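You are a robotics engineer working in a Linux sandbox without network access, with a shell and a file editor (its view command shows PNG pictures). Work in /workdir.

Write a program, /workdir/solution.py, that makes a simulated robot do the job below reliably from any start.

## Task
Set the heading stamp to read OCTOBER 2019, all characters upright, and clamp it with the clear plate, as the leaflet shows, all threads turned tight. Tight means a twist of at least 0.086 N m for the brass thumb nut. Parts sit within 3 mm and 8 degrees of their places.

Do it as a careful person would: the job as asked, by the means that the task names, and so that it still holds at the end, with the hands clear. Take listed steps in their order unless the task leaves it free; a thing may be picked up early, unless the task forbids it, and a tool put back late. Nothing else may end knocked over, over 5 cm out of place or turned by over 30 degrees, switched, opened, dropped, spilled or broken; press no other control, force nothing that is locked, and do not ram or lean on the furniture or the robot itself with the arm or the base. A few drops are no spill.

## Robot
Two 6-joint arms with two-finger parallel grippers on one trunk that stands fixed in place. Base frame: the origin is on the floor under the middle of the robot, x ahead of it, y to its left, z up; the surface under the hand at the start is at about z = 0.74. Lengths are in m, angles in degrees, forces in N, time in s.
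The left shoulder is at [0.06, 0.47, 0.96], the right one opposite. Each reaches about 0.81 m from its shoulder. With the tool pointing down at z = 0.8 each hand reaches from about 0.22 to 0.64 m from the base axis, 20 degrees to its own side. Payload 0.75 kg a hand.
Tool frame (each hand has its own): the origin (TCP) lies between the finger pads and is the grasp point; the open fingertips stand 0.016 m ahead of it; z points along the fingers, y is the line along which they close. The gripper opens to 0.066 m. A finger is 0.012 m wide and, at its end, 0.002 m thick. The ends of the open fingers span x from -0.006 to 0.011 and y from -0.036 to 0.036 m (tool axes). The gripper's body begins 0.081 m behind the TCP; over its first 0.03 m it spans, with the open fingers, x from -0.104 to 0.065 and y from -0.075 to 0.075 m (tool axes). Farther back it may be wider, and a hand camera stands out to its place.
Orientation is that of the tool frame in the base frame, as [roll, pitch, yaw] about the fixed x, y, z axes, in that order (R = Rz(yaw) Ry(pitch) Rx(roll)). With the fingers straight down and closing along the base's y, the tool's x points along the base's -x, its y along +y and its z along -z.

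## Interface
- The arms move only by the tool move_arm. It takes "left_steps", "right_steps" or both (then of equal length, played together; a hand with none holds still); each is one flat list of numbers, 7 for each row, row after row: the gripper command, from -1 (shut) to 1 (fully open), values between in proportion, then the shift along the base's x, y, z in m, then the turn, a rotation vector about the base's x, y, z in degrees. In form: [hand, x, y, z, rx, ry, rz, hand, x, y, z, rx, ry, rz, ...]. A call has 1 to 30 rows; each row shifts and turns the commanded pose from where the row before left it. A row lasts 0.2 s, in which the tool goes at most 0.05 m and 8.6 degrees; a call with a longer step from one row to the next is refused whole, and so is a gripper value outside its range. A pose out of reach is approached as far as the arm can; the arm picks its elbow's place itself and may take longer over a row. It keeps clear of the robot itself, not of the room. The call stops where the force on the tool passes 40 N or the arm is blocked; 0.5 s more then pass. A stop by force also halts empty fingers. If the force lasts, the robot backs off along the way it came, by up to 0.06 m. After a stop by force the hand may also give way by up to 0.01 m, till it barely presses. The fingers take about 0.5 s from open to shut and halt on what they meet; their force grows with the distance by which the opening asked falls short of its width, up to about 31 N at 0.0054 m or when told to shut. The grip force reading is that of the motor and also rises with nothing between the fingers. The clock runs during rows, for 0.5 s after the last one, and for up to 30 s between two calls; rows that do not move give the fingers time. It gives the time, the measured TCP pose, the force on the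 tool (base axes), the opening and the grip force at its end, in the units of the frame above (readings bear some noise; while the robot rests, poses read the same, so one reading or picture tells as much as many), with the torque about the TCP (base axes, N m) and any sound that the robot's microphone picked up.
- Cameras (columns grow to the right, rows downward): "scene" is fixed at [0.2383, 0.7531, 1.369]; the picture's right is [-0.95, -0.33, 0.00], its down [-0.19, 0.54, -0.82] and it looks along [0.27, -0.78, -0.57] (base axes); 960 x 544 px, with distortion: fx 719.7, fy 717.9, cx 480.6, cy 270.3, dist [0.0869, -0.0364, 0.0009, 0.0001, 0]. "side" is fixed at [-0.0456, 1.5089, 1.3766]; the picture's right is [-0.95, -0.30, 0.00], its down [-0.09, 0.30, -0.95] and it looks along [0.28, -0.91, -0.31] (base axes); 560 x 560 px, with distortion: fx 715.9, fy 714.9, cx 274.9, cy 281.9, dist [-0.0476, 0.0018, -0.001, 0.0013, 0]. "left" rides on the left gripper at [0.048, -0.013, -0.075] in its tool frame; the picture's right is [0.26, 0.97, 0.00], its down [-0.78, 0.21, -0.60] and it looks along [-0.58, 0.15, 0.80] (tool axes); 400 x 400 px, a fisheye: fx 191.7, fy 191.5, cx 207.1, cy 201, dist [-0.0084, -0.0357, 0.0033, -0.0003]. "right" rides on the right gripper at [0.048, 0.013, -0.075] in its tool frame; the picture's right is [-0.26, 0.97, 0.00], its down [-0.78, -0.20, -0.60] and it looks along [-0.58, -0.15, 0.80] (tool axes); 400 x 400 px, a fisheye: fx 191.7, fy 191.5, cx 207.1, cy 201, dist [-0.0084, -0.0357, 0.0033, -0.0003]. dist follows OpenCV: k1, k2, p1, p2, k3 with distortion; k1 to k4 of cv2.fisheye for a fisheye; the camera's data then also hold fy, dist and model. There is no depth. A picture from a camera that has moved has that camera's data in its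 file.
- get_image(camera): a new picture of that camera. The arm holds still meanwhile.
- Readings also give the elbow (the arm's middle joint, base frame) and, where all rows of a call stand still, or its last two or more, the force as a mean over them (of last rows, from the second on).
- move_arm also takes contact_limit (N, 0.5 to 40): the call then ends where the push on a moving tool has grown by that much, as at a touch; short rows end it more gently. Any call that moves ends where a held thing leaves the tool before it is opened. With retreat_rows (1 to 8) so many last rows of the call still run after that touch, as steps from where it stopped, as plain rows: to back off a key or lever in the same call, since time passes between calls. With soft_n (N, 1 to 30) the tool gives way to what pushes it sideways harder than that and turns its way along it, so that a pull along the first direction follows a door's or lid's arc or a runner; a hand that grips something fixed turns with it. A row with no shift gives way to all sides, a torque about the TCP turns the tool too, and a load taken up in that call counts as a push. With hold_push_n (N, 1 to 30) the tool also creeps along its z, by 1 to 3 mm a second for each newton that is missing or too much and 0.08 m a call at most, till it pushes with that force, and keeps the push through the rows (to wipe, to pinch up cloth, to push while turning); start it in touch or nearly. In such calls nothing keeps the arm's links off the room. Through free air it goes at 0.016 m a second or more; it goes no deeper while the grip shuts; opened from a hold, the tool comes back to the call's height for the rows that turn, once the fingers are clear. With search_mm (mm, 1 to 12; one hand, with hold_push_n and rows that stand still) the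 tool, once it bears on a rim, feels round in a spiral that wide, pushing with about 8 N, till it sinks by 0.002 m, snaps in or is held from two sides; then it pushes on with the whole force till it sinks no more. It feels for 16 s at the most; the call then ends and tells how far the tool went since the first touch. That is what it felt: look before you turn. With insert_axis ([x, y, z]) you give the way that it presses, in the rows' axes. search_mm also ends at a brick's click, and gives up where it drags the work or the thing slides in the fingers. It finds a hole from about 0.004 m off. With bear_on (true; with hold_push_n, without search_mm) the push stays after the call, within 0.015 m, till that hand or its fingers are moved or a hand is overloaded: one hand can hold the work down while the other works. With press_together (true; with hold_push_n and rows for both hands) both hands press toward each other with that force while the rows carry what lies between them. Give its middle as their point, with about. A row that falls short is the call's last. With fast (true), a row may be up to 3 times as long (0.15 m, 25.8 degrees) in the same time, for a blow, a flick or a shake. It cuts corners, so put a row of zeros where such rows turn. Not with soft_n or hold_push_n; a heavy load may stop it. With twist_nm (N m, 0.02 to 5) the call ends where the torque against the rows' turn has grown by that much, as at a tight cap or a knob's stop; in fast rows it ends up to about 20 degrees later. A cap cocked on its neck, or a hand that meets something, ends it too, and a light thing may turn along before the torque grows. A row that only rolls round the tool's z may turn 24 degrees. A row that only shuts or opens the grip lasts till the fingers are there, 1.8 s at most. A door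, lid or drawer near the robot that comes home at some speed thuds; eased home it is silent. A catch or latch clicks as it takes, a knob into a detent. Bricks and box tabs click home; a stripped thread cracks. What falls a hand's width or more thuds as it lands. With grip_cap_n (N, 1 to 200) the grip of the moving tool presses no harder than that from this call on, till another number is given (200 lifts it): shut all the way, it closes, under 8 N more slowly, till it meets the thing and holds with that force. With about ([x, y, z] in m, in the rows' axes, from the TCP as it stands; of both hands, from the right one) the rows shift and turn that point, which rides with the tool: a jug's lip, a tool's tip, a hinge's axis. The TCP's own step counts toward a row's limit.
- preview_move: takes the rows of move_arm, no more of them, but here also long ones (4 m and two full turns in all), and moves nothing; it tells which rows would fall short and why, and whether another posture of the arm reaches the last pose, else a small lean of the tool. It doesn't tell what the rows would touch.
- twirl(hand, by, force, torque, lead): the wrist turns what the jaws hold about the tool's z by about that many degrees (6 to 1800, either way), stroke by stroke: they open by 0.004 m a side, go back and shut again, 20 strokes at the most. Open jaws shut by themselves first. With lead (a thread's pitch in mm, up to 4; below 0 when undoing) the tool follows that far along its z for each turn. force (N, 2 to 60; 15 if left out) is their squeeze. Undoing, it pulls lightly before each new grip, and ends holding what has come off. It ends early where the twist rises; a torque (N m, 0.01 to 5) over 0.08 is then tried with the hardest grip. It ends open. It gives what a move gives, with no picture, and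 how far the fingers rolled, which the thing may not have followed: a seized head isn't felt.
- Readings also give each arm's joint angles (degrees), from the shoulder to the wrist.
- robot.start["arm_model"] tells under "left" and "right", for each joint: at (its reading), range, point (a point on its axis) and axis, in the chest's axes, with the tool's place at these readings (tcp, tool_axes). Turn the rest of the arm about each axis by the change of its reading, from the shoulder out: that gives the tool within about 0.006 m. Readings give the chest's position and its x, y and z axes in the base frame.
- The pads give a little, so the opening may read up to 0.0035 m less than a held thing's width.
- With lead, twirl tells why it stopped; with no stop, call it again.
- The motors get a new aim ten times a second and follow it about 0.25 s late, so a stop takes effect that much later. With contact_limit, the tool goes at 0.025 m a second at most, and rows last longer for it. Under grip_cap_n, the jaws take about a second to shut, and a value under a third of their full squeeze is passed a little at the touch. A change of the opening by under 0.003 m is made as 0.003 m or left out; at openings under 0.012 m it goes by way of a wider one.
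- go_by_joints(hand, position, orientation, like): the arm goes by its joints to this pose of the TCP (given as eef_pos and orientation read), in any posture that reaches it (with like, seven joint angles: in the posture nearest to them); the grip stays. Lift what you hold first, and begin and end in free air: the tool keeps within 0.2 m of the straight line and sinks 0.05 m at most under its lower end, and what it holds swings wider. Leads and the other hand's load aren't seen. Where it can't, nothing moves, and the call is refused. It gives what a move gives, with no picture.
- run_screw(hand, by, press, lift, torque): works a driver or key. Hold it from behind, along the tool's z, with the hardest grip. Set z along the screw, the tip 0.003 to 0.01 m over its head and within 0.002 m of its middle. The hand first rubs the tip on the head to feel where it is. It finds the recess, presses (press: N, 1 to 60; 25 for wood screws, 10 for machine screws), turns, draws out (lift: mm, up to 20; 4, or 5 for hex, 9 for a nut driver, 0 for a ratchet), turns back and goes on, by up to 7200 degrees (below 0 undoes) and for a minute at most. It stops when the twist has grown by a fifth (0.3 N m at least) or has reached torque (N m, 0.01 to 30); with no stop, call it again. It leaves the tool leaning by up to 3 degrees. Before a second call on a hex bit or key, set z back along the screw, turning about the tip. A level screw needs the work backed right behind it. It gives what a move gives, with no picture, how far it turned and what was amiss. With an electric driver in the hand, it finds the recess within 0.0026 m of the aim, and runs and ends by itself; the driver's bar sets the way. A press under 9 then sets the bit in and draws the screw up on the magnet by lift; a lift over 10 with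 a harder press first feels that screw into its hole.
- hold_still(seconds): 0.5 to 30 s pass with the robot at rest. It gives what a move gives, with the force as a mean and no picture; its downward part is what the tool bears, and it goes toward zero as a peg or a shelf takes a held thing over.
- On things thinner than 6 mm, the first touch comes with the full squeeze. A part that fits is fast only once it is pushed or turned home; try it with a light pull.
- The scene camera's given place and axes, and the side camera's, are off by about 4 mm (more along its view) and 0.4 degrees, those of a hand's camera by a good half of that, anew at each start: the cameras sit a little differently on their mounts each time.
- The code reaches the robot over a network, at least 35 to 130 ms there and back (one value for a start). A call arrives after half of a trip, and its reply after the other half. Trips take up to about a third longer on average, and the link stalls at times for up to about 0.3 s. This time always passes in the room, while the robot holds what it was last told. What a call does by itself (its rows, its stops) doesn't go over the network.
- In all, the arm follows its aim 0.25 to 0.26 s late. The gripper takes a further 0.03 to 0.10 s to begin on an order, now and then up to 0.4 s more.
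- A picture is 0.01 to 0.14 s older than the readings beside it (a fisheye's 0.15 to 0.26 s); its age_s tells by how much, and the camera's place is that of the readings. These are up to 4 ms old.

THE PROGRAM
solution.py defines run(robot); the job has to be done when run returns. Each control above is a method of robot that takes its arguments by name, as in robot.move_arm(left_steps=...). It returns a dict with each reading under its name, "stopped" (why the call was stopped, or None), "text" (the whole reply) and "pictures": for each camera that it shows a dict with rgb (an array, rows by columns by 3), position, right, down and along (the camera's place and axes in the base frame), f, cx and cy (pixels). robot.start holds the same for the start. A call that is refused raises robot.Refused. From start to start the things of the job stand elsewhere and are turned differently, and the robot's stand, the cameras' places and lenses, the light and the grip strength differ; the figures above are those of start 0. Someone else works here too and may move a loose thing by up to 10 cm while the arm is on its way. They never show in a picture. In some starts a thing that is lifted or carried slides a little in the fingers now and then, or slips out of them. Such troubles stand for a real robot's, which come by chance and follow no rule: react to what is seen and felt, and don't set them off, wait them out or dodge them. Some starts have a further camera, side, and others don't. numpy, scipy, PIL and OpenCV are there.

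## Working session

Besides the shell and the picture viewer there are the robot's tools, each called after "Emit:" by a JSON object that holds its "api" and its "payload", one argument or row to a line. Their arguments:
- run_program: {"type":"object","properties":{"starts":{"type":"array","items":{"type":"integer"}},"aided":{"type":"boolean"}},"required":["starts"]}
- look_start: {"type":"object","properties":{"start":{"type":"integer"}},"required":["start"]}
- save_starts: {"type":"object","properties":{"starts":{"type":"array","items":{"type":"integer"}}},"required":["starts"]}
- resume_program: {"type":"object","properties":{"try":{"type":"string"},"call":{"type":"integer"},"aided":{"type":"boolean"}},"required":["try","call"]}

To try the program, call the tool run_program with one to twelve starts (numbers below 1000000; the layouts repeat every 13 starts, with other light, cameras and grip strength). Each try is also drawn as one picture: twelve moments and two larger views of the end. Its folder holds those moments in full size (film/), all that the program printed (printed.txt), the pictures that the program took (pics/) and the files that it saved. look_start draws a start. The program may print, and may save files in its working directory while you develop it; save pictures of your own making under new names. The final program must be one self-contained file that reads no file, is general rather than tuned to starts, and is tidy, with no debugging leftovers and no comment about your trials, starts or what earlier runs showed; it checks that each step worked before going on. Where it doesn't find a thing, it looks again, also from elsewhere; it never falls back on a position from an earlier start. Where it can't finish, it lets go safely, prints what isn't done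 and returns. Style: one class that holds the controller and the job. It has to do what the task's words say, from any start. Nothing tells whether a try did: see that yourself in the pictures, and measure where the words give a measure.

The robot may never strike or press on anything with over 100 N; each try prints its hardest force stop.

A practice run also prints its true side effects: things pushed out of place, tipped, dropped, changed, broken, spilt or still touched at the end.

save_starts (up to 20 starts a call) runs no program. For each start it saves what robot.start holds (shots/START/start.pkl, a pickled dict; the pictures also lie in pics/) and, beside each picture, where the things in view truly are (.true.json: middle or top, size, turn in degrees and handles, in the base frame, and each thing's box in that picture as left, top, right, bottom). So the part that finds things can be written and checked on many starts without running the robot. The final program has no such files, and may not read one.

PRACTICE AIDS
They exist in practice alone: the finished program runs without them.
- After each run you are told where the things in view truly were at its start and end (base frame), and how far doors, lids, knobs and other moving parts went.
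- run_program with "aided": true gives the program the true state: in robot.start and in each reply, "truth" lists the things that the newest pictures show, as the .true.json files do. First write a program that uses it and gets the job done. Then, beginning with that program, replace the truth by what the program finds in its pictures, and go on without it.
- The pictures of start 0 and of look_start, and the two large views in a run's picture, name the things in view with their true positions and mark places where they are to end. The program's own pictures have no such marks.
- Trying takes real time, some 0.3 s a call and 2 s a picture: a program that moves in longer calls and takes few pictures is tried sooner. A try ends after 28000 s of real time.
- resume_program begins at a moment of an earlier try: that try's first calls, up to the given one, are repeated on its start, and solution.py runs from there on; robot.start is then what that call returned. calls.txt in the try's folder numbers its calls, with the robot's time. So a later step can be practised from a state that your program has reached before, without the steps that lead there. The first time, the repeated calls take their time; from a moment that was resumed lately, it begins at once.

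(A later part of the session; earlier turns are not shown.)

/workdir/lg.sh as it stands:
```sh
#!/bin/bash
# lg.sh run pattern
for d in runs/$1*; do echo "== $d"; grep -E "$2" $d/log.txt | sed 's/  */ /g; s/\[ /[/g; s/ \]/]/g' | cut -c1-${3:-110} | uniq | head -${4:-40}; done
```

Emit:
{"api": "run_program", "payload": {
  "starts": [43,46,47,49,40,42,44,48],
  "aided": true
}}

```text
start 43: the program ran to its end; ended at 1580 s after 650 calls; force stops 0; side effects: none; picture: runs/037_start43/film.png
truly, at the start (base frame, m): stamp frame middle [0.414, -0.106, 0.765], turned 51.0 degrees; letter o peg middle [0.397, 0.043, 0.756], turned 121.0 degrees; letter c peg middle [0.538, -0.048, 0.756], turned -67.0 degrees; letter t peg middle [0.554, 0.269, 0.756], turned 157.0 degrees; letter o peg middle [0.426, 0.2, 0.756], turned -175.0 degrees; letter b peg middle [0.65, 0.029, 0.756], turned 149.0 degrees; letter e peg middle [0.617, 0.071, 0.756], turned -4.0 degrees; letter r peg middle [0.559, -0.09, 0.756], turned -156.0 degrees; figure two peg middle [0.399, -0.393, 0.748], turned 78.0 degrees; figure zero peg middle [0.6, -0.381, 0.756], turned -56.0 degrees; figure one peg middle [0.388, -0.32, 0.756], turned -133.0 degrees; figure nine peg middle [0.467, -0.276, 0.756], turned 69.0 degrees; clear clamp plate middle [0.623, -0.146, 0.753], turned -95.0 degrees; brass thumb nut middle [0.542, -0.2, 0.747], turned 32.0 degrees; brass thumb nut middle [0.342, -0.279, 0.747], turned -73.0 degrees; figure eight peg middle [0.501, -0.339, 0.764], turned -92.0 degrees
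truly, at the end (base frame, m): stamp frame middle [0.393, -0.127, 0.765], turned 52.0 degrees; letter o peg middle [0.34, -0.164, 0.758], turned 52.0 degrees; letter c peg middle [0.353, -0.147, 0.758], turned 52.0 degrees; letter t peg middle [0.366, -0.131, 0.758], turned 51.0 degrees; letter o peg middle [0.379, -0.116, 0.758], turned 52.0 degrees; letter b peg middle [0.392, -0.099, 0.758], turned 51.0 degrees; letter e peg middle [0.404, -0.084, 0.758], turned 52.0 degrees; letter r peg middle [0.416, -0.068, 0.758], turned 52.0 degrees; figure two peg middle [0.388, -0.162, 0.758], turned 52.0 degrees; figure zero peg middle [0.4, -0.146, 0.758], turned 52.0 degrees; figure one peg middle [0.413, -0.13, 0.758], turned 52.0 degrees; figure nine peg middle [0.426, -0.113, 0.758], turned 52.0 degrees; clear clamp plate middle [0.392, -0.126, 0.788], turned 52.0 degrees; brass thumb nut middle [0.445, -0.06, 0.788], turned 100.0 degrees; brass thumb nut middle [0.34, -0.194, 0.788], turned 148.0 degrees; figure three peg middle [0.499, -0.423, 0.764], turned 178.0 degrees

start 46: the program ran to its end; ended at 1597 s after 615 calls; force stops 0; side effects: none; picture: runs/037_start46/film.png
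truly, at the start (base frame, m): stamp frame middle [0.505, -0.109, 0.765], turned -92.0 degrees; letter o peg middle [0.672, -0.074, 0.756], turned 75.0 degrees; letter c peg middle [0.397, -0.128, 0.756], turned -133.0 degrees; letter t peg middle [0.677, -0.168, 0.756], turned 61.0 degrees; letter o peg middle [0.359, 0.279, 0.756], turned -86.0 degrees; letter b peg middle [0.423, -0.085, 0.756], turned 54.0 degrees; letter e peg middle [0.388, 0.103, 0.756], turned -93.0 degrees; letter r peg middle [0.397, 0.003, 0.756], turned -174.0 degrees; figure two peg middle [0.326, -0.146, 0.756], turned -60.0 degrees; figure zero peg middle [0.413, -0.223, 0.756], turned 66.0 degrees; figure one peg middle [0.572, -0.363, 0.756], turned -46.0 degrees; figure nine peg middle [0.545, -0.495, 0.756], turned -97.0 degrees; clear clamp plate middle [0.595, -0.12, 0.753], turned -90.0 degrees; brass thumb nut middle [0.631, -0.302, 0.747], turned -10.0 degrees; brass thumb nut middle [0.619, -0.45, 0.747], turned -70.0 degrees; letter m peg middle [0.478, 0.053, 0.764], turned -90.0 degrees
truly, at the end (base frame, m): stamp frame middle [0.474, -0.136, 0.765], turned -75.0 degrees; letter o peg middle [0.476, -0.072, 0.758], turned -75.0 degrees; letter c peg middle [0.481, -0.091, 0.758], turned -75.0 degrees; letter t peg middle [0.486, -0.111, 0.758], turned -75.0 degrees; letter o peg middle [0.492, -0.131, 0.758], turned -75.0 degrees; letter b peg middle [0.497, -0.15, 0.758], turned -75.0 degrees; letter e peg middle [0.501, -0.17, 0.758], turned -75.0 degrees; letter r peg middle [0.507, -0.191, 0.758], turned -75.0 degrees; figure two peg middle [0.449, -0.11, 0.758], turned -75.0 degrees; figure zero peg middle [0.454, -0.13, 0.758], turned -75.0 degrees; figure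 one peg middle [0.459, -0.15, 0.758], turned -75.0 degrees; figure nine peg middle [0.464, -0.17, 0.758], turned -75.0 degrees; clear clamp plate middle [0.474, -0.136, 0.788], turned -75.0 degrees; brass thumb nut middle [0.452, -0.054, 0.788], turned 137.0 degrees; brass thumb nut middle [0.496, -0.218, 0.788], turned -13.0 degrees; figure three peg middle [0.501, -0.377, 0.764], turned 180.0 degrees

start 47: the program ran to its end; ended at 1553 s after 604 calls; force stops 0; side effects: none; picture: runs/037_start47/film.png
truly, at the start (base frame, m): stamp frame middle [0.435, -0.097, 0.765], turned -8.0 degrees; letter o peg middle [0.473, 0.251, 0.756], turned -129.0 degrees; letter c peg middle [0.326, 0.133, 0.756], turned 6.0 degrees; letter t peg middle [0.513, 0.215, 0.756], turned 150.0 degrees; letter o peg middle [0.604, 0.13, 0.756], turned 35.0 degrees; letter b peg middle [0.426, 0.069, 0.756], turned -120.0 degrees; letter e peg middle [0.343, -0.009, 0.756], turned -155.0 degrees; letter r peg middle [0.653, -0.044, 0.756], turned -11.0 degrees; figure two peg middle [0.625, -0.284, 0.756], turned 86.0 degrees; figure zero peg middle [0.385, -0.341, 0.756], turned -146.0 degrees; figure one peg middle [0.642, -0.413, 0.756], turned -151.0 degrees; figure nine peg middle [0.491, -0.178, 0.756], turned -77.0 degrees; clear clamp plate middle [0.593, -0.153, 0.753], turned -90.0 degrees; brass thumb nut middle [0.458, -0.456, 0.747], turned -81.0 degrees; brass thumb nut middle [0.555, -0.356, 0.747], turned 171.0 degrees; figure eight peg middle [0.501, -0.293, 0.764], turned -90.0 degrees
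truly, at the end (base frame, m): stamp frame middle [0.435, -0.1, 0.765], turned -10.0 degrees; letter o peg middle [0.439, -0.082, 0.758], turned -10.0 degrees; letter c peg middle [0.398, -0.075, 0.758], turned -10.0 degrees; letter t peg middle [0.419, -0.078, 0.758], turned -11.0 degrees; letter o peg middle [0.378, -0.072, 0.758], turned -10.0 degrees; letter b peg middle [0.459, -0.086, 0.759], turned -10.0 degrees; letter e peg middle [0.479, -0.089, 0.758], turned -10.0 degrees; letter r peg middle [0.499, -0.093, 0.758], turned -10.0 degrees; figure two peg middle [0.401, -0.112, 0.758], turned -10.0 degrees; figure zero peg middle [0.422, -0.115, 0.758], turned -10.0 degrees; figure one peg middle [0.442, -0.119, 0.758], turned -10.0 degrees; figure nine peg middle [0.463, -0.123, 0.758], turned -10.0 degrees; clear clamp plate middle [0.435, -0.1, 0.788], turned -10.0 degrees; brass thumb nut middle [0.519, -0.115, 0.788], turned -52.0 degrees; brass thumb nut middle [0.351, -0.085, 0.788], turned -80.0 degrees; figure three peg middle [0.501, -0.377, 0.764], turned 180.0 degrees

start 49: the program ran to its end; ended at 1552 s after 590 calls; force stops 0; side effects: none; picture: runs/037_start49/film.png
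truly, at the start (base frame, m): stamp frame middle [0.494, -0.017, 0.765], turned -88.0 degrees; letter o peg middle [0.641, -0.051, 0.756], turned -2.0 degrees; letter c peg middle [0.325, -0.034, 0.756], turned -147.0 degrees; letter t peg middle [0.455, 0.359, 0.756], turned -74.0 degrees; letter o peg middle [0.406, -0.109, 0.756], turned -164.0 degrees; letter b peg middle [0.314, 0.115, 0.756], turned 72.0 degrees; letter e peg middle [0.61, 0.255, 0.756], turned 43.0 degrees; letter r peg middle [0.516, 0.335, 0.756], turned 102.0 degrees; figure two peg middle [0.617, -0.234, 0.756], turned 58.0 degrees; figure zero peg middle [0.352, -0.117, 0.756], turned 146.0 degrees; figure one peg middle [0.556, -0.14, 0.756], turned -89.0 degrees; figure nine peg middle [0.578, -0.206, 0.756], turned -40.0 degrees; clear clamp plate middle [0.637, 0.092, 0.753], turned -90.0 degrees; brass thumb nut middle [0.597, -0.335, 0.747], turned -67.0 degrees; brass thumb nut middle [0.417, -0.019, 0.747], turned 107.0 degrees; letter m peg middle [0.478, 0.153, 0.764], turned -90.0 degrees
truly, at the end (base frame, m): stamp frame middle [0.446, -0.014, 0.765], turned -66.0 degrees; letter o peg middle [0.462, -0.007, 0.758], turned -65.0 degrees; letter c peg middle [0.446, 0.03, 0.758], turned -66.0 degrees; letter t peg middle [0.454, 0.011, 0.758], turned -66.0 degrees; letter o peg middle [0.437, 0.049, 0.758], turned -65.0 degrees; letter b peg middle [0.471, -0.026, 0.758], turned -66.0 degrees; letter e peg middle [0.479, -0.045, 0.758], turned -66.0 degrees; letter r peg middle [0.488, -0.063, 0.758], turned -66.0 degrees; figure two peg middle [0.417, 0.006, 0.758], turned -66.0 degrees; figure zero peg middle [0.425, -0.012, 0.758], turned -65.0 degrees; figure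 one peg middle [0.434, -0.03, 0.758], turned -66.0 degrees; figure nine peg middle [0.442, -0.05, 0.758], turned -65.0 degrees; clear clamp plate middle [0.446, -0.014, 0.788], turned -66.0 degrees; brass thumb nut middle [0.481, -0.092, 0.788], turned 75.0 degrees; brass thumb nut middle [0.411, 0.063, 0.788], turned 10.0 degrees; figure three peg middle [0.501, -0.277, 0.764], turned -180.0 degrees

start 40: the program ran to its end; ended at 1613 s after 641 calls; force stops 0; side effects: none; picture: runs/037_start40/film.png
truly, at the start (base frame, m): stamp frame middle [0.519, -0.138, 0.765], turned 6.0 degrees; letter o peg middle [0.382, -0.177, 0.756], turned 18.0 degrees; letter c peg middle [0.418, -0.004, 0.756], turned -104.0 degrees; letter t peg middle [0.488, -0.065, 0.756], turned -84.0 degrees; letter o peg middle [0.622, 0.04, 0.756], turned -2.0 degrees; letter b peg middle [0.363, -0.111, 0.756], turned -149.0 degrees; letter e peg middle [0.653, -0.124, 0.756], turned 41.0 degrees; letter r peg middle [0.631, 0.088, 0.756], turned -130.0 degrees; figure two peg middle [0.603, -0.392, 0.756], turned -31.0 degrees; figure zero peg middle [0.323, -0.392, 0.756], turned 148.0 degrees; figure one peg middle [0.535, -0.343, 0.756], turned -141.0 degrees; figure nine peg middle [0.294, -0.343, 0.748], turned 19.0 degrees; clear clamp plate middle [0.314, 0.108, 0.753], turned 97.0 degrees; brass thumb nut middle [0.536, -0.265, 0.747], turned -47.0 degrees; brass thumb nut middle [0.556, -0.452, 0.747], turned -44.0 degrees; letter m peg middle [0.478, 0.053, 0.764], turned -90.0 degrees
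truly, at the end (base frame, m): stamp frame middle [0.47, -0.124, 0.765], turned -35.0 degrees; letter o peg middle [0.43, -0.074, 0.758], turned -35.0 degrees; letter c peg middle [0.446, -0.085, 0.758], turned -35.0 degrees; letter t peg middle [0.463, -0.097, 0.758], turned -35.0 degrees; letter o peg middle [0.48, -0.11, 0.758], turned -35.0 degrees; letter b peg middle [0.497, -0.121, 0.758], turned -37.0 degrees; letter e peg middle [0.514, -0.133, 0.758], turned -36.0 degrees; letter r peg middle [0.53, -0.145, 0.758], turned -35.0 degrees; figure two peg middle [0.434, -0.121, 0.758], turned -35.0 degrees; figure zero peg middle [0.451, -0.132, 0.758], turned -35.0 degrees; figure one peg middle [0.468, -0.144, 0.758], turned -35.0 degrees; figure nine peg middle [0.484, -0.156, 0.758], turned -35.0 degrees; clear clamp plate middle [0.469, -0.124, 0.788], turned 145.0 degrees; brass thumb nut middle [0.4, -0.075, 0.788], turned 36.0 degrees; brass thumb nut middle [0.539, -0.173, 0.788], turned 123.0 degrees; figure three peg middle [0.392, -0.336, 0.764], turned 166.0 degrees

start 42: the program ran to its end; ended at 1769 s after 693 calls; force stops 0; side effects: none; picture: runs/037_start42/film.png
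truly, at the start (base frame, m): stamp frame middle [0.368, -0.105, 0.765], turned 172.0 degrees; letter o peg middle [0.363, 0.151, 0.756], turned -128.0 degrees; letter c peg middle [0.575, 0.335, 0.756], turned -6.0 degrees; letter t peg middle [0.324, 0.062, 0.756], turned 154.0 degrees; letter o peg middle [0.478, 0.067, 0.756], turned 63.0 degrees; letter b peg middle [0.661, 0.247, 0.756], turned -125.0 degrees; letter e peg middle [0.512, 0.333, 0.756], turned 9.0 degrees; letter r peg middle [0.431, 0.045, 0.756], turned 59.0 degrees; figure two peg middle [0.315, -0.191, 0.756], turned -169.0 degrees; figure zero peg middle [0.511, -0.35, 0.756], turned -129.0 degrees; figure one peg middle [0.568, -0.365, 0.756], turned 104.0 degrees; figure nine peg middle [0.588, -0.242, 0.756], turned 122.0 degrees; clear clamp plate middle [0.579, -0.017, 0.753], turned 75.0 degrees; brass thumb nut middle [0.592, -0.177, 0.747], turned 21.0 degrees; brass thumb nut middle [0.676, -0.334, 0.747], turned 14.0 degrees; letter m peg middle [0.478, 0.153, 0.764], turned -90.0 degrees
truly, at the end (base frame, m): stamp frame middle [0.369, -0.101, 0.765], turned 168.0 degrees; letter o peg middle [0.365, -0.118, 0.758], turned 168.0 degrees; letter c peg middle [0.405, -0.127, 0.758], turned 168.0 degrees; letter t peg middle [0.385, -0.122, 0.758], turned 168.0 degrees; letter o peg middle [0.425, -0.131, 0.758], turned 168.0 degrees; letter b peg middle [0.345, -0.114, 0.758], turned 168.0 degrees; letter e peg middle [0.325, -0.11, 0.758], turned 168.0 degrees; letter r peg middle [0.305, -0.106, 0.758], turned 168.0 degrees; figure two peg middle [0.402, -0.09, 0.758], turned 168.0 degrees; figure zero peg middle [0.382, -0.086, 0.758], turned 168.0 degrees; figure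 one peg middle [0.363, -0.081, 0.758], turned 169.0 degrees; figure nine peg middle [0.343, -0.077, 0.758], turned 168.0 degrees; clear clamp plate middle [0.368, -0.101, 0.788], turned -12.0 degrees; brass thumb nut middle [0.452, -0.118, 0.788], turned -75.0 degrees; brass thumb nut middle [0.286, -0.084, 0.788], turned 88.0 degrees; figure three peg middle [0.501, -0.277, 0.764], turned 180.0 degrees

start 44: the program ran to its end; ended at 1562 s after 593 calls; force stops 0; side effects: none; picture: runs/037_start44/film.png
truly, at the start (base frame, m): stamp frame middle [0.482, -0.125, 0.765], turned -90.0 degrees; letter o peg middle [0.428, 0.092, 0.756], turned -137.0 degrees; letter c peg middle [0.695, 0.188, 0.756], turned -159.0 degrees; letter t peg middle [0.361, -0.311, 0.756], turned 146.0 degrees; letter o peg middle [0.647, -0.184, 0.756], turned -86.0 degrees; letter b peg middle [0.591, -0.106, 0.756], turned -72.0 degrees; letter e peg middle [0.431, 0.234, 0.756], turned -11.0 degrees; letter r peg middle [0.567, -0.044, 0.756], turned -81.0 degrees; figure two peg middle [0.613, -0.461, 0.756], turned 42.0 degrees; figure zero peg middle [0.665, -0.254, 0.756], turned -117.0 degrees; figure one peg middle [0.407, -0.443, 0.756], turned -44.0 degrees; figure nine peg middle [0.393, -0.407, 0.756], turned -176.0 degrees; clear clamp plate middle [0.358, -0.131, 0.753], turned -71.0 degrees; brass thumb nut middle [0.553, -0.155, 0.747], turned 150.0 degrees; brass thumb nut middle [0.623, -0.309, 0.747], turned 146.0 degrees; letter m peg middle [0.478, 0.053, 0.764], turned -90.0 degrees
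truly, at the end (base frame, m): stamp frame middle [0.466, -0.141, 0.765], turned -82.0 degrees; letter o peg middle [0.484, -0.138, 0.758], turned -82.0 degrees; letter c peg middle [0.479, -0.098, 0.758], turned -82.0 degrees; letter t peg middle [0.482, -0.118, 0.758], turned -82.0 degrees; letter o peg middle [0.476, -0.077, 0.758], turned -82.0 degrees; letter b peg middle [0.486, -0.159, 0.758], turned -82.0 degrees; letter e peg middle [0.49, -0.179, 0.758], turned -82.0 degrees; letter r peg middle [0.493, -0.199, 0.758], turned -82.0 degrees; figure two peg middle [0.444, -0.113, 0.758], turned -82.0 degrees; figure zero peg middle [0.447, -0.133, 0.758], turned -82.0 degrees; figure one peg middle [0.45, -0.154, 0.758], turned -82.0 degrees; figure nine peg middle [0.453, -0.174, 0.758], turned -82.0 degrees; clear clamp plate middle [0.467, -0.141, 0.788], turned -82.0 degrees; brass thumb nut middle [0.454, -0.057, 0.788], turned 178.0 degrees; brass thumb nut middle [0.478, -0.225, 0.788], turned 62.0 degrees; figure three peg middle [0.501, -0.377, 0.764], turned 180.0 degrees

start 48: the program ran to its end; ended at 1717 s after 693 calls; force stops 0; side effects: none; picture: runs/037_start48/film.png
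truly, at the start (base frame, m): stamp frame middle [0.411, -0.089, 0.765], turned 11.0 degrees; letter o peg middle [0.394, 0.039, 0.756], turned 89.0 degrees; letter c peg middle [0.337, 0.159, 0.756], turned 40.0 degrees; letter t peg middle [0.325, 0.044, 0.756], turned 178.0 degrees; letter o peg middle [0.405, -0.012, 0.756], turned -82.0 degrees; letter b peg middle [0.627, 0.277, 0.756], turned -157.0 degrees; letter e peg middle [0.647, 0.182, 0.756], turned 91.0 degrees; letter r peg middle [0.7, 0.197, 0.756], turned -1.0 degrees; figure two peg middle [0.673, -0.284, 0.756], turned -74.0 degrees; figure zero peg middle [0.32, -0.249, 0.756], turned 82.0 degrees; figure one peg middle [0.478, 0.02, 0.756], turned -13.0 degrees; figure nine peg middle [0.347, -0.194, 0.756], turned -131.0 degrees; clear clamp plate middle [0.568, -0.055, 0.753], turned -86.0 degrees; brass thumb nut middle [0.63, -0.077, 0.747], turned 174.0 degrees; brass thumb nut middle [0.603, -0.301, 0.747], turned -164.0 degrees; letter m peg middle [0.478, 0.153, 0.764], turned -90.0 degrees
truly, at the end (base frame, m): stamp frame middle [0.401, -0.096, 0.765], turned 13.0 degrees; letter o peg middle [0.397, -0.078, 0.758], turned 13.0 degrees; letter c peg middle [0.357, -0.088, 0.758], turned 13.0 degrees; letter t peg middle [0.376, -0.083, 0.758], turned 13.0 degrees; letter o peg middle [0.337, -0.093, 0.758], turned 13.0 degrees; letter b peg middle [0.417, -0.073, 0.758], turned 13.0 degrees; letter e peg middle [0.437, -0.069, 0.758], turned 13.0 degrees; letter r peg middle [0.457, -0.065, 0.758], turned 13.0 degrees; figure two peg middle [0.375, -0.12, 0.758], turned 13.0 degrees; figure zero peg middle [0.395, -0.115, 0.758], turned 13.0 degrees; figure one peg middle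 [0.415, -0.111, 0.758], turned 13.0 degrees; figure nine peg middle [0.435, -0.106, 0.758], turned 13.0 degrees; clear clamp plate middle [0.401, -0.096, 0.788], turned -167.0 degrees; brass thumb nut middle [0.484, -0.077, 0.788], turned 87.0 degrees; brass thumb nut middle [0.318, -0.115, 0.788], turned -66.0 degrees; figure three peg middle [0.501, -0.277, 0.764], turned 180.0 degrees
```

```bash
cd /workdir; ./lg.sh 037 "Setback|Not done|Done|Trace|no sync" 140 30; ./lg.sh 037 "text" 200 12 | grep -v "torque against" | head -60
```

```text
== runs/037_start40
[327] Setback: the fingers have missed the peg
[412] Setback: the fingers don't get down to their grip
[641] Done.
== runs/037_start42
[693] Done.
== runs/037_start43
[650] Done.
== runs/037_start44
[593] Done.
== runs/037_start46
[615] Done.
== runs/037_start47
[311] Setback: things have moved around the peg
[523] Setback: the fingers don't get down to their grip
[604] Done.
== runs/037_start48
[138] Setback: the fingers don't get down to their grip
[316] Setback: things have moved around the peg
[401] Setback: the nut isn't where it was
[491] Setback: the nut isn't where it was
[552] Setback: the fingers don't get down to their grip
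[663] Setback: the fingers don't get down to their grip
[693] Done.
== runs/037_start49
[590] Done.
== runs/037_start40
[104] text move_arm ['the right tool went since the first touch: [0.0004, 0.0001, -0.001]']
[119] text move_arm ['the right tool went since the first touch: [0.0002, 0.0001, -0.0009]']
[134] text move_arm ['the right tool went since the first touch: [0.0004, 0.0, 0.0]']
[168] text move_arm ['the right tool went since the first touch: [0.0003, 0.0002, -0.0007]']
[183] text move_arm ['the right tool went since the first touch: [-0.0005, -0.0003, -0.0008]']
[211] text move_arm ['the right tool went since the first touch: [-0.0013, -0.0005, -0.013]']
[244] text move_arm ['the right tool went since the first touch: [-0.0006, -0.0016, -0.0137]']
[259] text move_arm ['the right tool went since the first touch: [0.0002, 0.0001, -0.0007]']
[277] text move_arm ['the right tool went since the first touch: [0.0003, 0.0, -0.0007]']
[292] text move_arm ['the right tool went since the first touch: [-0.0001, -0.0009, -0.013]']
[377] text move_arm ['the right tool went since the first touch: [0.0005, -0.0008, -0.0127]']
[584] text move_arm ['stopped in row 27 (right hand): the torque grew by the amount asked; the commanded pose is now the measured one']
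== runs/037_start42
[87] text move_arm ['the right tool went since the first touch: [-0.0019, -0.0014, -0.0128]']
[121] text move_arm ['the right tool went since the first touch: [-0.0008, -0.0006, -0.0122]']
[152] text move_arm ['the right tool went since the first touch: [-0.0015, -0.0022, -0.014]']
[183] text move_arm ['the right tool went since the first touch: [0.0003, 0.0, -0.0121]']
[217] text move_arm ['the right tool went since the first touch: [-0.0028, -0.0029, -0.0164]']
[249] text move_arm ['the right tool went since the first touch: [0.0003, 0.0001, -0.0009]']
[280] text move_arm ['the right tool went since the first touch: [0.0004, 0.0005, -0.0004]']
[295] text move_arm ['the right tool went since the first touch: [0.0001, 0.0001, -0.0008]']
[310] text move_arm ['the right tool went since the first touch: [-0.0021, -0.0015, -0.0127]']
[325] text move_arm ['the right tool went since the first touch: [0.0002, 0.0001, -0.0001]']
[342] text move_arm ['the right tool went since the first touch: [0.0002, 0.0003, -0.0003]']
[576] text move_arm ['stopped in row 4 (right hand): the torque grew by the amount asked; the commanded pose is now the measured one']
== runs/037_start43
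[100] text move_arm ['the right tool went since the first touch: [0.0005, -0.0005, -0.0111]']
[127] text move_arm ['the right tool went since the first touch: [-0.0007, -0.0009, -0.0133]']
[161] text move_arm ['the right tool went since the first touch: [-0.0006, -0.001, -0.0133]']
[191] text move_arm ['the right tool went since the first touch: [-0.0005, -0.0008, -0.0135]']
[228] text move_arm ['the right tool went since the first touch: [0.0001, 0.0001, -0.0001]']
[259] text move_arm ['the right tool went since the first touch: [-0.0012, -0.0007, -0.0127]']
[286] text move_arm ['the right tool went since the first touch: [0.0, -0.002, -0.0139]']
[322] text move_arm ['right hand out of reach, approached as far as the arm can: row 2 (row 2: joint 2 at its end (1 is at the shoulder); short by 0.009 m and 0.0 degrees)']
[337] text move_arm ['the right tool went since the first touch: [-0.0015, -0.0005, -0.0135]']
[352] text move_arm ['the right tool went since the first touch: [-0.0007, -0.0009, -0.0126]']
[367] text move_arm ['the right tool went since the first touch: [0.0001, 0.0, -0.0125]']
[382] text move_arm ['the right tool went since the first touch: [-0.0001, -0.0005, -0.0124]']
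== runs/037_start44
[99] text move_arm ['the right tool went since the first touch: [-0.0008, -0.0013, -0.0132]']
[135] text move_arm ['the right tool went since the first touch: [0.0004, 0.0002, -0.0003]']
[150] text move_arm ['the right tool went since the first touch: [0.0005, 0.0003, -0.0002]']
[179] text move_arm ['the right tool went since the first touch: [-0.0001, -0.0001, -0.012]']
[211] text move_arm ['the right tool went since the first touch: [0.0002, 0.0001, -0.0001]']
[240] text move_arm ['the right tool went since the first touch: [-0.001, -0.0016, -0.0128]']
[270] text move_arm ['the right tool went since the first touch: [0.0003, 0.0004, -0.0002]']
[285] text move_arm ['the right tool went since the first touch: [0.0002, 0.0004, -0.0002]']
[313] text move_arm ['the right tool went since the first touch: [0.0002, 0.0, -0.012]']
[328] text move_arm ['the right tool went since the first touch: [-0.0007, -0.0009, -0.012]']
[343] text move_arm ['the right tool went since the first touch: [0.0003, 0.0003, -0.0002]']
[534] text move_arm ['stopped in row 24 (right hand): the torque grew by the amount asked; the commanded pose is now the measured one']
== runs/037_start46
[74] text move_arm ['stopped in row 14 (right hand): the held thing left the tool; the commanded pose is now the measured one']
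[130] text move_arm ['the right tool went since the first touch: [0.0002, 0.0001, -0.0007]']
[145] text move_arm ['the right tool went since the first touch: [0.0003, 0.0001, -0.001]']
[175] text move_arm ['the right tool went since the first touch: [-0.0001, -0.0005, -0.0122]']
[206] text move_arm ['the right tool went since the first touch: [0.0001, 0.0004, -0.0004]']
[221] text move_arm ['the right tool went since the first touch: [0.0005, 0.0004, -0.0006]']
[250] text move_arm ['the right tool went since the first touch: [0.0002, 0.0001, -0.0008]']
```

```bash
cd /workdir; f(){ echo "== $1 $2-$3"; awk -F'[][]' -v a=$2 -v b=$3 '$2>=a && $2<=b' runs/037_start$1/log.txt | cut -c1-210; }; f 46 60 90; f 40 305 365; f 40 400 425; f 47 510 530; f 48 120 150; f 48 540 560; f 48 655 670
```

```text
== 46 60-90
[62]    frame [0. 0.] 0.0
[62] drawing the empty frame nearer 90.6
[65]    frame [-0.4  0.2] -0.15
[66]    descended [ 2.3 -0.6  2. ]
[69]    descended [-2.1  0.7 -2.2]
[72]    descended [ 1.  -0.9  1. ]
[73]    slide right 0 [-0.034 -0.034  0.   ] 15 0.0052 0.63
[74]    text move_arm ['stopped in row 14 (right hand): the held thing left the tool; the commanded pose is now the measured one']
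[74]    slid [-0.038 -0.037 -0.006] [2.9, 4.0, -0.6] 0.0 stopped in row 14 (right hand): the held thing left the tool; the commanded pose is now the measured one
[74]    frame [32.2 -7. ] 17.6
[78]    sync
[80]    frame [-15.5  -5.4] -8.53
[86]    descended [-0.3  0.4 -0.2]
[87]    took right peg B width 0.0148 lean 0 room 0.011
[90]    set down [ 0.28 -0.12] [-0.4  0.5 -0.1]
== 40 305-365
[307]    descended [0.1 0.4 2.2]
[308]    took right peg None width 0.0149 lean 0 room 0.019
[311]    set down [ 0.48  -0.235] [ 1.9 -0.6 -0.3]
[315]    frame [ 0.4 -0.1] -0.07
[317]    frame [ 0.  -0.3] -0.03
[319]    frame [0.3 0.2] -0.19
[321]    frame [-0.6  0.1] 0.16
[324]    descended [-0.2  1.1  0.6]
[325]    took right peg None width 0.0 lean 35 room 0.015
[327] Setback: the fingers have missed the peg
[329]    frame [-0.  -0.1] 0.11
[333]    frame [ 0.9 -0.2] -0.17
[335]    frame [-0.4  0.3] 0.1
[337]    frame [-0.3 -0.1] -0.04
[340]    frame [ 0.  -0.1] -0.18
[341]    descended [ 0.2 -0.9 -0.5]
[342]    took right peg None width 0.0149 lean 0 room 0.013
[345]    set down [ 0.48  -0.235] [ 0.8 -0.5 -0.9]
[349]    frame [-0.2  0. ] 0.13
[351]    frame [-0.1  0.3] 0.08
[353]    frame [ 0.7 -0.1] -0.2
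[355]    frame [-0.6 -0.1] 0.15
[358]    descended [ 0.3 -1.   0.3]
[359]    took right peg None width 0.0149 lean 35 room 0.014
[363]    set down [ 0.36 -0.14] [1.9 0.9 1.2]
== 40 400-425
[404]    descended [-1.4 -3.1 -2.3]
[407]    descended [0.8 2.4 2.9]
[410]    descended [ 0.2 -1.9 -2.3]
[412] Setback: the fingers don't get down to their grip
[416]    descended [-0.6 -0.6 -0.4]
[417]    took right plate None width 0.0146 lean 0 room 0.03
[420]    frame [0.3 0.1] 0.05
[420]    frame [-0.4 -0.5] 0.04
[421]    plate peck 0 [[85.0, -0.5, 42.6], [-85.0, -0.2, 42.8]] [1.3, 0.4, 3.3]
[422]    plate seat [[85.2, -0.7, 34.1], [-84.8, 0.1, 34.1]]
[425]    frame [0.7 0.3] 0.05
[425]    frame [-0.3 -0.2] -0.15
[425]    sits plate [-0.3  0.6] 0.54 1.0
[425] starting nut 1 1037.3
== 47 510-530
[514]    sits nut [ 0.3 -0.8] 0.71 1.0
[514]    frame [ 0.3 -0.8] 0.0
[515]    descended [2.6 1.3 4. ]
[518]    descended [-2.7 -1.2 -2.7]
[521]    descended [2.2 1.2 3.6]
[523] Setback: the fingers don't get down to their grip
[526]    sits nut [0.1 0.2] 0.7 1.0
[526]    frame [0.1 0.2] 0.0
[527]    descended [ 0.3 -0.1  1.4]
[529]    text move_arm ['stopped in row 9 (right hand): the torque grew by the amount asked; the commanded pose is now the measured one']
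[529]    stroke 1 0.06 1855 57 True 0.0173 [-0.1 -1.  -4.4] [64.0, 131.0] 
== 48 120-150
[120]    peck 1 0 [ 0.5  0.8 10.5] [1.5, 2.1, 4.4]
[121]    text move_arm ['the right tool went since the first touch: [0.0001, 0.0, -0.0001]']
[121]    search [1.  0.6 1.3] 18 
[124] setting peg 3, T 259.8
[126]    sync
[130]    descended [0.4 1.3 4.5]
[133]    descended [-1.1 -1.6 -3.3]
[136]    descended [2.7 3.8 4.7]
[138] Setback: the fingers don't get down to their grip
[142]    descended [-0.3  2.9  3.4]
[145]    descended [-0.9  0.2 -1.6]
[146]    took right peg T width 0.0148 lean 0 room 0.03
[149]    frame [-0.4  0.5] -0.39
[150]    peck 2 0 [ 0.1  1.3 13.6] [-1.6, -3.8, 11.9]
== 48 540-560
[543]    sits nut [-0.2 -0.1] 0.7 1.0
[543]    frame [-0.2 -0.1] 0.0
[544]    descended [-0.3  1.8  3.5]
[547]    descended [ 2.4 -1.5 -1.7]
[550]    descended [-2.4 -0.7  1.9]
[552] Setback: the fingers don't get down to their grip
[554]    sync
[557]    sits nut [ 0.1 -0.2] 0.72 1.0
[557]    frame [ 0.1 -0.2] 0.0
[558]    descended [1.7 0.7 2.1]
== 48 655-670
[655]    descended [ 0.7 -0.3  3.6]
[658]    descended [ 0.4  0.8 -3.8]
[661]    descended [0.7 1.8 5.9]
[663] Setback: the fingers don't get down to their grip
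[666]    sits nut [ 0.2 -0. ] 0.7 1.0
[666]    frame [ 0.2 -0. ] 0.0
[667]    descended [-1.   1.4  1.9]
[669]    text move_arm ['stopped in row 3 (right hand): the torque grew by the amount asked; the commanded pose is now the measured one']
[669]    stroke 1 0.095 2205 2 True 0.0175 [ 1.1  0.8 -4.1] [87.0, -10.0] 
```

```bash
cd /workdir; ./lg.sh 037 "text" 200 200 | grep -v "torque grew" | grep -v "since the first touch"; ./lg.sh 037 "stroke . 0.095" 200 20
```

```text
== runs/037_start40
== runs/037_start42
== runs/037_start43
[322] text move_arm ['right hand out of reach, approached as far as the arm can: row 2 (row 2: joint 2 at its end (1 is at the shoulder); short by 0.009 m and 0.0 degrees)']
== runs/037_start44
== runs/037_start46
[74] text move_arm ['stopped in row 14 (right hand): the held thing left the tool; the commanded pose is now the measured one']
== runs/037_start47
== runs/037_start48
== runs/037_start49
== runs/037_start40
[605] stroke 1 0.095 2278 24 True 0.0174 [-0.7 -1.1 -6.1] [59.0, 123.0] 
[615] stroke 0 0.095 2279 17 True 0.0174 [0.2 0.5 -3.2] [41.0, 123.0] 
[625] stroke 1 0.095 2283 5 True 0.018 [-0.3 0.2 -4.5] [41.0, 123.0] 
[635] stroke 0 0.095 2297 18 True 0.0174 [2. -0.1 -3.5] [36.0, 123.0] 
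== runs/037_start42
[601] stroke 1 0.095 2415 45 False 0.0172 [5.8 -1.6 -4.4] [7.0, 89.0] 
[609] stroke 1 0.095 2433 19 True 0.0176 [-1. -1.3 -4.9] [8.0, 88.0] 
[619] stroke 0 0.095 2181 45 False 0.0176 [1.8 -1.1 -5.] [-27.0, 89.0] 
[627] stroke 0 0.095 2226 44 False 0.0176 [1.3 -1.4 -6.5] [-63.0, 89.0] 
[635] stroke 0 0.095 2245 19 True 0.0176 [0.5 -0.1 -5.7] [-75.0, 89.0] 
[645] stroke 1 0.095 2477 44 False 0.0166 [6.7 -1.7 -4.3] [-75.0, 89.0] 
[653] stroke 1 0.095 2521 44 False 0.0174 [5.5 -2.3 -5.] [-75.0, 88.0] 
[661] stroke 1 0.095 2566 44 False 0.0174 [5.2 -2. -4.5] [-75.0, 88.0] 
[669] stroke 1 0.095 2610 44 False 0.0172 [5.5 -2.1 -3.8] [-75.0, 88.0] 
[677] stroke 1 0.095 2629 19 True 0.0176 [1.6 -0.1 -4.9] [-75.0, 88.0] 
[687] stroke 0 0.095 2264 19 True 0.0176 [0.2 -0.3 -6.3] [-75.0, 88.0] 
== runs/037_start43
[606] stroke 1 0.095 2377 44 False 0.0126 [8.8 -4.3 -4.7] [99.0, 180.0] 
[614] stroke 1 0.095 2379 2 True 0.0178 [2.1 0.4 -5.7] [100.0, 180.0] 
[624] stroke 0 0.095 2153 43 True 0.0174 [-0.7 -0.7 -5.9] [100.0, 158.0] 
[634] stroke 1 0.095 2381 2 True 0.0178 [1.2 0.5 -4.1] [100.0, 158.0] 
[644] stroke 0 0.095 2170 17 True 0.0174 [0.8 -0.3 -4.4] [100.0, 148.0] 
== runs/037_start44
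[554] stroke 1 0.095 2243 7 True 0.0173 [0.1 -0.2 -3.8] [-166.0, 62.0] 
[564] stroke 0 0.095 2104 17 True 0.0173 [-1. 0.1 -5.6] [178.0, 63.0] 
[574] stroke 1 0.095 2252 9 True 0.0176 [0.7 0.2 -4.7] [179.0, 61.0] 
[587] stroke 0 0.095 2122 18 True 0.0173 [-1.1 -0.2 -8.2] [177.0, 62.0] 
== runs/037_start46
[565] stroke 1 0.095 2328 13 True 0.0174 [3. -1.5 -4.] [154.0, -13.0] 
[575] stroke 0 0.095 2073 18 True 0.0174 [0.7 -0.1 -4.4] [140.0, -12.0] 
[585] stroke 1 0.095 2343 15 True 0.0176 [-0.6 -0.8 -4.1] [140.0, -13.0] 
[598] stroke 0 0.095 2096 22 True 0.0174 [1.8 -0.6 -4.9] [135.0, -13.0] 
[608] stroke 0 0.095 2099 4 True 0.018 [0.7 0.3 -5.3] [137.0, -13.0] 
== runs/037_start47
[549] stroke 1 0.095 1899 45 False 0.0179 [0.4 -1.3 -4.7] [20.0, -74.0] 
[557] stroke 1 0.095 1934 35 True 0.0176 [0.2 -0.1 -6.6] [-15.0, -74.0] 
[567] stroke 0 0.095 2296 36 True 0.0176 [0.6 -1.1 -5.6] [-14.0, -79.0] 
[577] stroke 1 0.095 1968 34 True 0.0179 [0.6 -0.6 -5.1] [-48.0, -79.0] 
[587] stroke 1 0.095 1972 4 True 0.0179 [-0.2 0.5 -7.1] [-52.0, -79.0] 
[597] stroke 0 0.095 2298 2 True 0.0176 [-0.3 1. -5.1] [-52.0, -80.0] 
== runs/037_start48
[637] stroke 1 0.095 2204 1 True 0.0175 [0.5 0.3 -4.1] [87.0, 9.0] 
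[647] stroke 0 0.095 2208 32 True 0.0175 [-2.7 -0.1 -5.4] [87.0, -11.0] 
[669] stroke 1 0.095 2205 2 True 0.0175 [1.1 0.8 -4.1] [87.0, -10.0] 
[679] stroke 0 0.095 2252 44 False 0.0175 [0.6 -0.5 -7.8] [87.0, -54.0] 
[687] stroke 0 0.095 2270 18 True 0.0175 [0.9 -0.1 -6.1] [87.0, -67.0] 
== runs/037_start49
[541] stroke 1 0.095 2220 4 True 0.0177 [-0.2 0.3 -7.7] [76.0, 52.0] 
[553] stroke 0 0.095 2151 44 False 0.0173 [-1.6 -2.4 -5.3] [75.0, 23.0] 
[561] stroke 0 0.095 2170 19 True 0.0175 [-0.5 -0.9 -5.6] [75.0, 12.0] 
[573] stroke 1 0.095 2236 16 True 0.0175 [0.2 -0.6 -5.2] [75.0, 13.0] 
[584] stroke 0 0.095 2192 21 True 0.0175 [-0.2 -2.1 -5.2] [75.0, 10.0] 
```

```bash
cd /workdir; cat src/x_torque.py; ls -d runs/034* runs/036*; cut -c1-220 runs/034*/log.txt | tail -50; grep -h "stroke . 0.095" runs/033_start*/log.txt | cut -c1-120 | head -30
```

```text
def roll(s, arm, angle, step, **options):
    turn = angle - arm.command[5]
    count = int(abs(turn) / step) + 1
    row = np.r_[0, 0, 0, np.degrees(turn / count) * forward(arm.shoulder, arm.command)[:3, 2]]
    arm.command = np.r_[arm.command[:5], angle]
    return any(s.send(arm, [row] * min(30, count - first), **options) for first in range(0, count, 30))

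def nut_yaws(s):
    return [t['yaw'] for t in s.robot.last.get('truth') or [] if 'nut' in t['name']]

def experiment(s):
    global TWIST
    nut = s.nut_on(1); arm = s.nearest_arm(nut.pose[:3, 3])
    def say(what, q0, p0):
        print(what, round(np.degrees(arm.q[5] - q0), 1), s.reply[arm.name + '_wrist_torque'][2], arm.width, np.round((apply(s.tool(arm), PAD) - p0) * 1e3, 1), nut_yaws(s), (s.reply['stopped'] or '')[30:60])
    TWIST = 0.06
    for k in (1, 0):
        nut = s.nut_on(k)
        s.grip_nut(arm, nut); q0 = arm.q[5]; p0 = apply(s.tool(arm), PAD)
        s.stroke(arm, s.tool(arm), deg(300)); say(TWIST, q0, p0)
        s.let_go(arm, 0.032)
    for k, torque, by in ((1, 0.09, 60), (1, 0.1, 60), (1, 0.12, 60), (1, 0.15, 60), (1, 0.2, 60), (0, 0.12, 40), (0, 0.12, 40), (0, 0.12, 40)):
        nut = s.nut_on(k)
        s.grip_nut(arm, nut); q0 = arm.q[5]; p0 = apply(s.tool(arm), PAD)
        s.take_readings(s.robot.twirl(hand=arm.name, by=by, force=60, torque=torque, lead=1)); arm.command, arm.in_step = arm.q, False
        print({k: v for k, v in s.reply.items() if k not in ('text', 'pictures', 'truth') and not k.startswith(('left', 'right', 'chest'))}, s.reply['text'].split('chest axes')[-1][50:400].replace('\n', ' | ')); say('twirl %s' % torque, q0, p0)
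        s.let_go(arm, 0.032)
runs/034_start0
runs/036_start47
[664]    24 -126.0 [0.05, -0.25, 0.13] [-5.3, -8.0, 2.3] 0.0178 [-117.0, -153.0, -30.0] 
[666]    30 -120.1 [-0.17, 0.29, 0.07] [9.5, 9.4, -3.5] 0.0173 [-117.0, -153.0, -30.0] 
[668]    36 -114.8 [-0.32, 0.25, 0.25] [10.9, 9.4, -3.3] 0.0173 [-117.0, -154.0, -30.0] 
[670]    42 -109.0 [0.32, -0.41, 0.37] [-6.5, -12.8, 0.4] 0.0175 [-116.0, -157.0, -30.0] 
[675]    sits nut [-0.2 -0.7] 0.69 1.0
[675]    frame [-0.2 -0.7] 0.0
[676]    descended [ 0.2  0.5 -0.3]
[678] grip 0 0.0173 31.2 [-116.0, -157.0, -30.0]
[680]    0 -149.6 [-0.17, 0.24, 0.01] [3.1, 3.4, 6.5] 0.0173 [-116.0, -157.0, -30.0] 
[682]    6 -145.2 [-0.32, 0.32, 0.28] [6.4, 6.8, 7.2] 0.0175 [-116.0, -157.0, -30.0] 
[684]    12 -138.6 [0.13, -0.23, 0.31] [-7.8, -10.4, -0.9] 0.0178 [-116.0, -158.0, -30.0] 
[686]    18 -131.9 [0.38, -0.13, 0.17] [-9.2, -12.1, 2.9] 0.0181 [-116.0, -159.0, -30.0] 
[688]    24 -125.8 [-0.35, 0.14, 0.21] [9.9, 11.4, -1.6] 0.0181 [-116.0, -159.0, -30.0] 
[690]    30 -119.1 [0.02, 0.21, 0.06] [-3.0, -4.9, 5.2] 0.0178 [-116.0, -159.0, -30.0] 
[692]    36 -114.3 [-0.29, 0.09, 0.18] [10.0, 10.7, -2.4] 0.0175 [-116.0, -159.0, -30.0] 
[694]    42 -108.9 [-0.12, 0.04, 0.32] [0.4, -2.1, -7.4] 0.0175 [-116.0, -160.0, -30.0] 
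[699]    sits nut [ 0.4 -1.1] 0.65 1.0
[699]    frame [ 0.4 -1.1] 0.0
[700]    descended [0.2 0.5 0.2]
[702] grip 1 0.0178 30.2 [-116.0, -160.0, -30.0]
[704]    0 -149.4 [0.11, -0.11, -0.05] [-1.6, -0.9, 2.9] 0.0178 [-116.0, -160.0, -30.0] 
[706]    6 -143.6 [0.07, 0.0, -0.06] [-0.5, 0.2, 4.2] 0.0175 [-116.0, -160.0, -30.0] 
[708]    12 -138.3 [0.17, -0.25, 0.28] [-6.8, -7.7, 1.5] 0.0173 [-116.0, -160.0, -30.0] 
[710]    18 -132.1 [-0.33, 0.22, 0.28] [5.4, 1.7, 3.3] 0.0178 [-116.0, -160.0, -30.0] 
[712]    24 -126.1 [-0.22, 0.25, 0.17] [5.8, 3.8, 5.6] 0.0181 [-116.0, -160.0, -30.0] 
[714]    30 -120.1 [0.03, -0.01, 0.06] [-1.5, -2.9, -0.3] 0.0181 [-116.0, -160.0, -31.0] 
[716]    36 -113.2 [0.23, -0.17, -0.02] [-5.0, -7.0, -0.2] 0.0178 [-116.0, -160.0, -31.0] 
[718]    42 -106.9 [-0.1, -0.03, 0.01] [-4.3, -5.2, 0.6] 0.0175 [-117.0, -160.0, -31.0] 
[720] time_s: 1849.5
left_eef_pos: [0.3328, 0.4472, 0.9741]
left_orientation: [180.0, 0.6, -175.2]
left_wrist_force: [-0.2, 0.2, 0.3]
left_mean force: [-0.04, 0.18, -0.23]
left_wrist_torque: [0.0, -0.02, 0.01]
left_gripper_width: 0.0659
left_grip_force: 0.1
left_joint angles: [4.9, -13.9, 0.0, 121.7, -0.1, 71.6, 9.6]
left_elbow: [0.0459, 0.4711, 1.2659]
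right_eef_pos: [0.2812, -0.2459, 0.8368]
right_orientation: [-179.2, 0.6, -29.6]
right_wrist_force: [-0.7, -0.1, -8.1]
right_mean force: [-0.16, -0.29, -8.67]
right_wrist_torque: [0.21, -0.21, -0.02]
right_gripper_width: 0.0324
right_grip_force: 0.1
right_joint angles: [44.9, 8.0, 0.0, 127.0, 1.1, 44.3, -106.3]
right_elbow: [0.1311, -0.3991, 1.2489]
right joints allow a turn about the tool's z of: [280.0, -70.0]
chest position: [-0.0001, -0.0, 0.9601]
chest axes: [[1.0, 0.0, 0.0], [0.0, 1.0, 0.0], [0.0, 0.0, 1.0]]
[587]    stroke 1 0.095 2267 16 True 0.0175 [-0.8 -0.5 -5.4] [-89.0, -30.0] 
[597]    stroke 0 0.095 2086 31 True 0.0173 [ 0.4 -0.3 -5.5] [-116.0, -30.0] 
[607]    stroke 1 0.095 2280 14 True 0.0175 [-0.1  0.2 -5.1] [-116.0, -31.0] 
[617]    stroke 0 0.095 2105 19 True 0.0175 [-0.3 -0.3 -4.7] [-135.0, -30.0] 
[568]    stroke 1 0.095 2226 5 True 0.018 [-1.3 -0.4 -6.1] [-13.0, 104.0] 
[579]    stroke 0 0.095 2172 45 False 0.0174 [-0.  -1.1 -3.9] [-13.0, 60.0] 
[587]    stroke 0 0.095 2216 44 False 0.0174 [-0.  -0.2 -7.5] [-13.0, 26.0] 
[595]    stroke 0 0.095 2240 24 True 0.0174 [-0.3 -1.2 -2.9] [-13.0, 10.0] 
[606]    stroke 1 0.095 2230 3 True 0.018 [ 2.1  0.7 -2.7] [-13.0, 10.0] 
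[617]    stroke 0 0.095 2243 3 True 0.0177 [ 0.5 -1.6 -5.2] [-13.0, 1.0] 
[507]    stroke 1 0.095 2234 4 True 0.0175 [ 0.7  0.2 -3.6] [-179.0, -73.0] 
[517]    stroke 0 0.095 2241 45 False 0.0182 [-0.4 -0.9 -5.2] [-179.0, -116.0] 
[525]    stroke 0 0.095 2281 40 True 0.0175 [ 0.  -0.4 -3.4] [-179.0, -158.0] 
[535]    stroke 1 0.095 2240 6 True 0.0175 [ 0.7 -0.1 -6.1] [-179.0, -158.0] 
[545]    stroke 0 0.095 2297 16 True 0.0175 [-0.2 -0.1 -4.6] [-179.0, -172.0] 
```

```bash
cd /workdir; cat src/x_more.py; cut -c1-160 runs/034*/log.txt | head -40; grep -v "truly" runs/034*/printed.txt | head; ls runs/037_start48 runs/037_start48/pics | head -20
```

```text
def experiment(s):
    def yaws(): return [t["yaw"] for t in s.reply.get("truth", []) if "nut" in t["name"] or "frame" in t["name"]]
    for k in (0, 1):
        nut = s.nut_on(k); arm = s.nearest_arm(nut.pose[:3, 3])
        for rep in range(3 if k == 0 else 1):
            s.grip_nut(arm, nut)
            tool = s.tool(arm); s.shoot(arm)
            print('grip', k, arm.width, s.reply[arm.name + '_grip_force'], yaws())
            for n in range(0, 8):
                try: s.follow(arm, [s.joints_for(arm, tool @ pose(PAD, about(2, deg(6 * n))) @ pose(-PAD))], rest=2)
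                except Setback as e: print(e)
                r = s.reply; s.shoot(arm); t = s.robot.last.get('truth', [])
                print('  ', 6 * n, round(np.degrees(arm.q[5]), 1), r[arm.name + '_wrist_torque'], r[arm.name + '_wrist_force'], arm.width, [x['yaw'] for x in t if 'nut' in x['name'] or 'frame' in x['name']], r.get('sound') or '')
            s.let_go(arm, 0.032)
    print(s.reply['text'])
[627]    sits nut [ 0.1 -0.2] 0.73 1.0
[627]    frame [ 0.1 -0.2] 0.0
[628]    descended [0.1 0.2 0.4]
[630] grip 0 0.0181 31.3 [-117.0, -135.0, -30.0]
[632]    0 -149.8 [-0.07, 0.18, -0.04] [-0.1, 0.4, 7.2] 0.0181 [-117.0, -135.0, -30.0] 
[634]    6 -144.6 [0.08, -0.22, 0.17] [-1.6, -4.2, 6.1] 0.0178 [-117.0, -135.0, -30.0] 
[636]    12 -138.1 [0.3, -0.17, 0.04] [-8.5, -11.5, 0.8] 0.0173 [-117.0, -135.0, -30.0] 
[638]    18 -133.0 [0.14, -0.24, 0.3] [-8.3, -12.0, 0.7] 0.0175 [-117.0, -136.0, -30.0] 
[640]    24 -127.0 [-0.18, 0.25, 0.26] [2.8, 0.2, 3.6] 0.0175 [-117.0, -141.0, -30.0] 
[642]    30 -121.3 [-0.28, 0.22, 0.27] [1.5, 0.3, 3.1] 0.0175 [-117.0, -146.0, -30.0] 
[644]    36 -115.3 [0.12, -0.12, 0.3] [-2.2, -5.4, -1.2] 0.0175 [-117.0, -151.0, -30.0] 
[646]    42 -108.6 [0.24, -0.29, 0.3] [-9.2, -12.5, -2.2] 0.0178 [-117.0, -151.0, -30.0] 
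[651]    sits nut [-0.2  0.1] 0.72 1.0
[651]    frame [-0.2  0.1] 0.0
[652]    descended [0.5 0.4 0.5]
[654] grip 0 0.0175 31.2 [-117.0, -151.0, -30.0]
[656]    0 -149.9 [-0.16, 0.2, 0.03] [1.3, 1.2, 7.2] 0.0175 [-117.0, -151.0, -30.0] 
[658]    6 -145.5 [-0.28, 0.14, 0.29] [1.8, 0.8, 7.1] 0.0178 [-117.0, -152.0, -30.0] 
[660]    12 -138.4 [0.31, -0.1, 0.18] [-8.4, -11.5, 3.4] 0.0181 [-117.0, -153.0, -30.0] 
[662]    18 -132.5 [0.14, -0.3, 0.23] [-7.8, -12.0, 2.8] 0.0181 [-117.0, -153.0, -30.0] 
[664]    24 -126.0 [0.05, -0.25, 0.13] [-5.3, -8.0, 2.3] 0.0178 [-117.0, -153.0, -30.0] 
[666]    30 -120.1 [-0.17, 0.29, 0.07] [9.5, 9.4, -3.5] 0.0173 [-117.0, -153.0, -30.0] 
[668]    36 -114.8 [-0.32, 0.25, 0.25] [10.9, 9.4, -3.3] 0.0173 [-117.0, -154.0, -30.0] 
[670]    42 -109.0 [0.32, -0.41, 0.37] [-6.5, -12.8, 0.4] 0.0175 [-116.0, -157.0, -30.0] 
[675]    sits nut [-0.2 -0.7] 0.69 1.0
[675]    frame [-0.2 -0.7] 0.0
[676]    descended [ 0.2  0.5 -0.3]
[678] grip 0 0.0173 31.2 [-116.0, -157.0, -30.0]
[680]    0 -149.6 [-0.17, 0.24, 0.01] [3.1, 3.4, 6.5] 0.0173 [-116.0, -157.0, -30.0] 
[682]    6 -145.2 [-0.32, 0.32, 0.28] [6.4, 6.8, 7.2] 0.0175 [-116.0, -157.0, -30.0] 
[684]    12 -138.6 [0.13, -0.23, 0.31] [-7.8, -10.4, -0.9] 0.0178 [-116.0, -158.0, -30.0] 
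[686]    18 -131.9 [0.38, -0.13, 0.17] [-9.2, -12.1, 2.9] 0.0181 [-116.0, -159.0, -30.0] 
[688]    24 -125.8 [-0.35, 0.14, 0.21] [9.9, 11.4, -1.6] 0.0181 [-116.0, -159.0, -30.0] 
[690]    30 -119.1 [0.02, 0.21, 0.06] [-3.0, -4.9, 5.2] 0.0178 [-116.0, -159.0, -30.0] 
[692]    36 -114.3 [-0.29, 0.09, 0.18] [10.0, 10.7, -2.4] 0.0175 [-116.0, -159.0, -30.0] 
[694]    42 -108.9 [-0.12, 0.04, 0.32] [0.4, -2.1, -7.4] 0.0175 [-116.0, -160.0, -30.0] 
[699]    sits nut [ 0.4 -1.1] 0.65 1.0
[699]    frame [ 0.4 -1.1] 0.0
[700]    descended [0.2 0.5 0.2]
[702] grip 1 0.0178 30.2 [-116.0, -160.0, -30.0]
runs/037_start48:
calls.txt
film
film.png
log.pkl
log.txt
pics
printed.txt
snaps.pkl
solution.py

runs/037_start48/pics:
000_left.json
000_left.png
000_right.json
000_right.png
000_scene.json
000_scene.png
000_side.json
000_side.png
```

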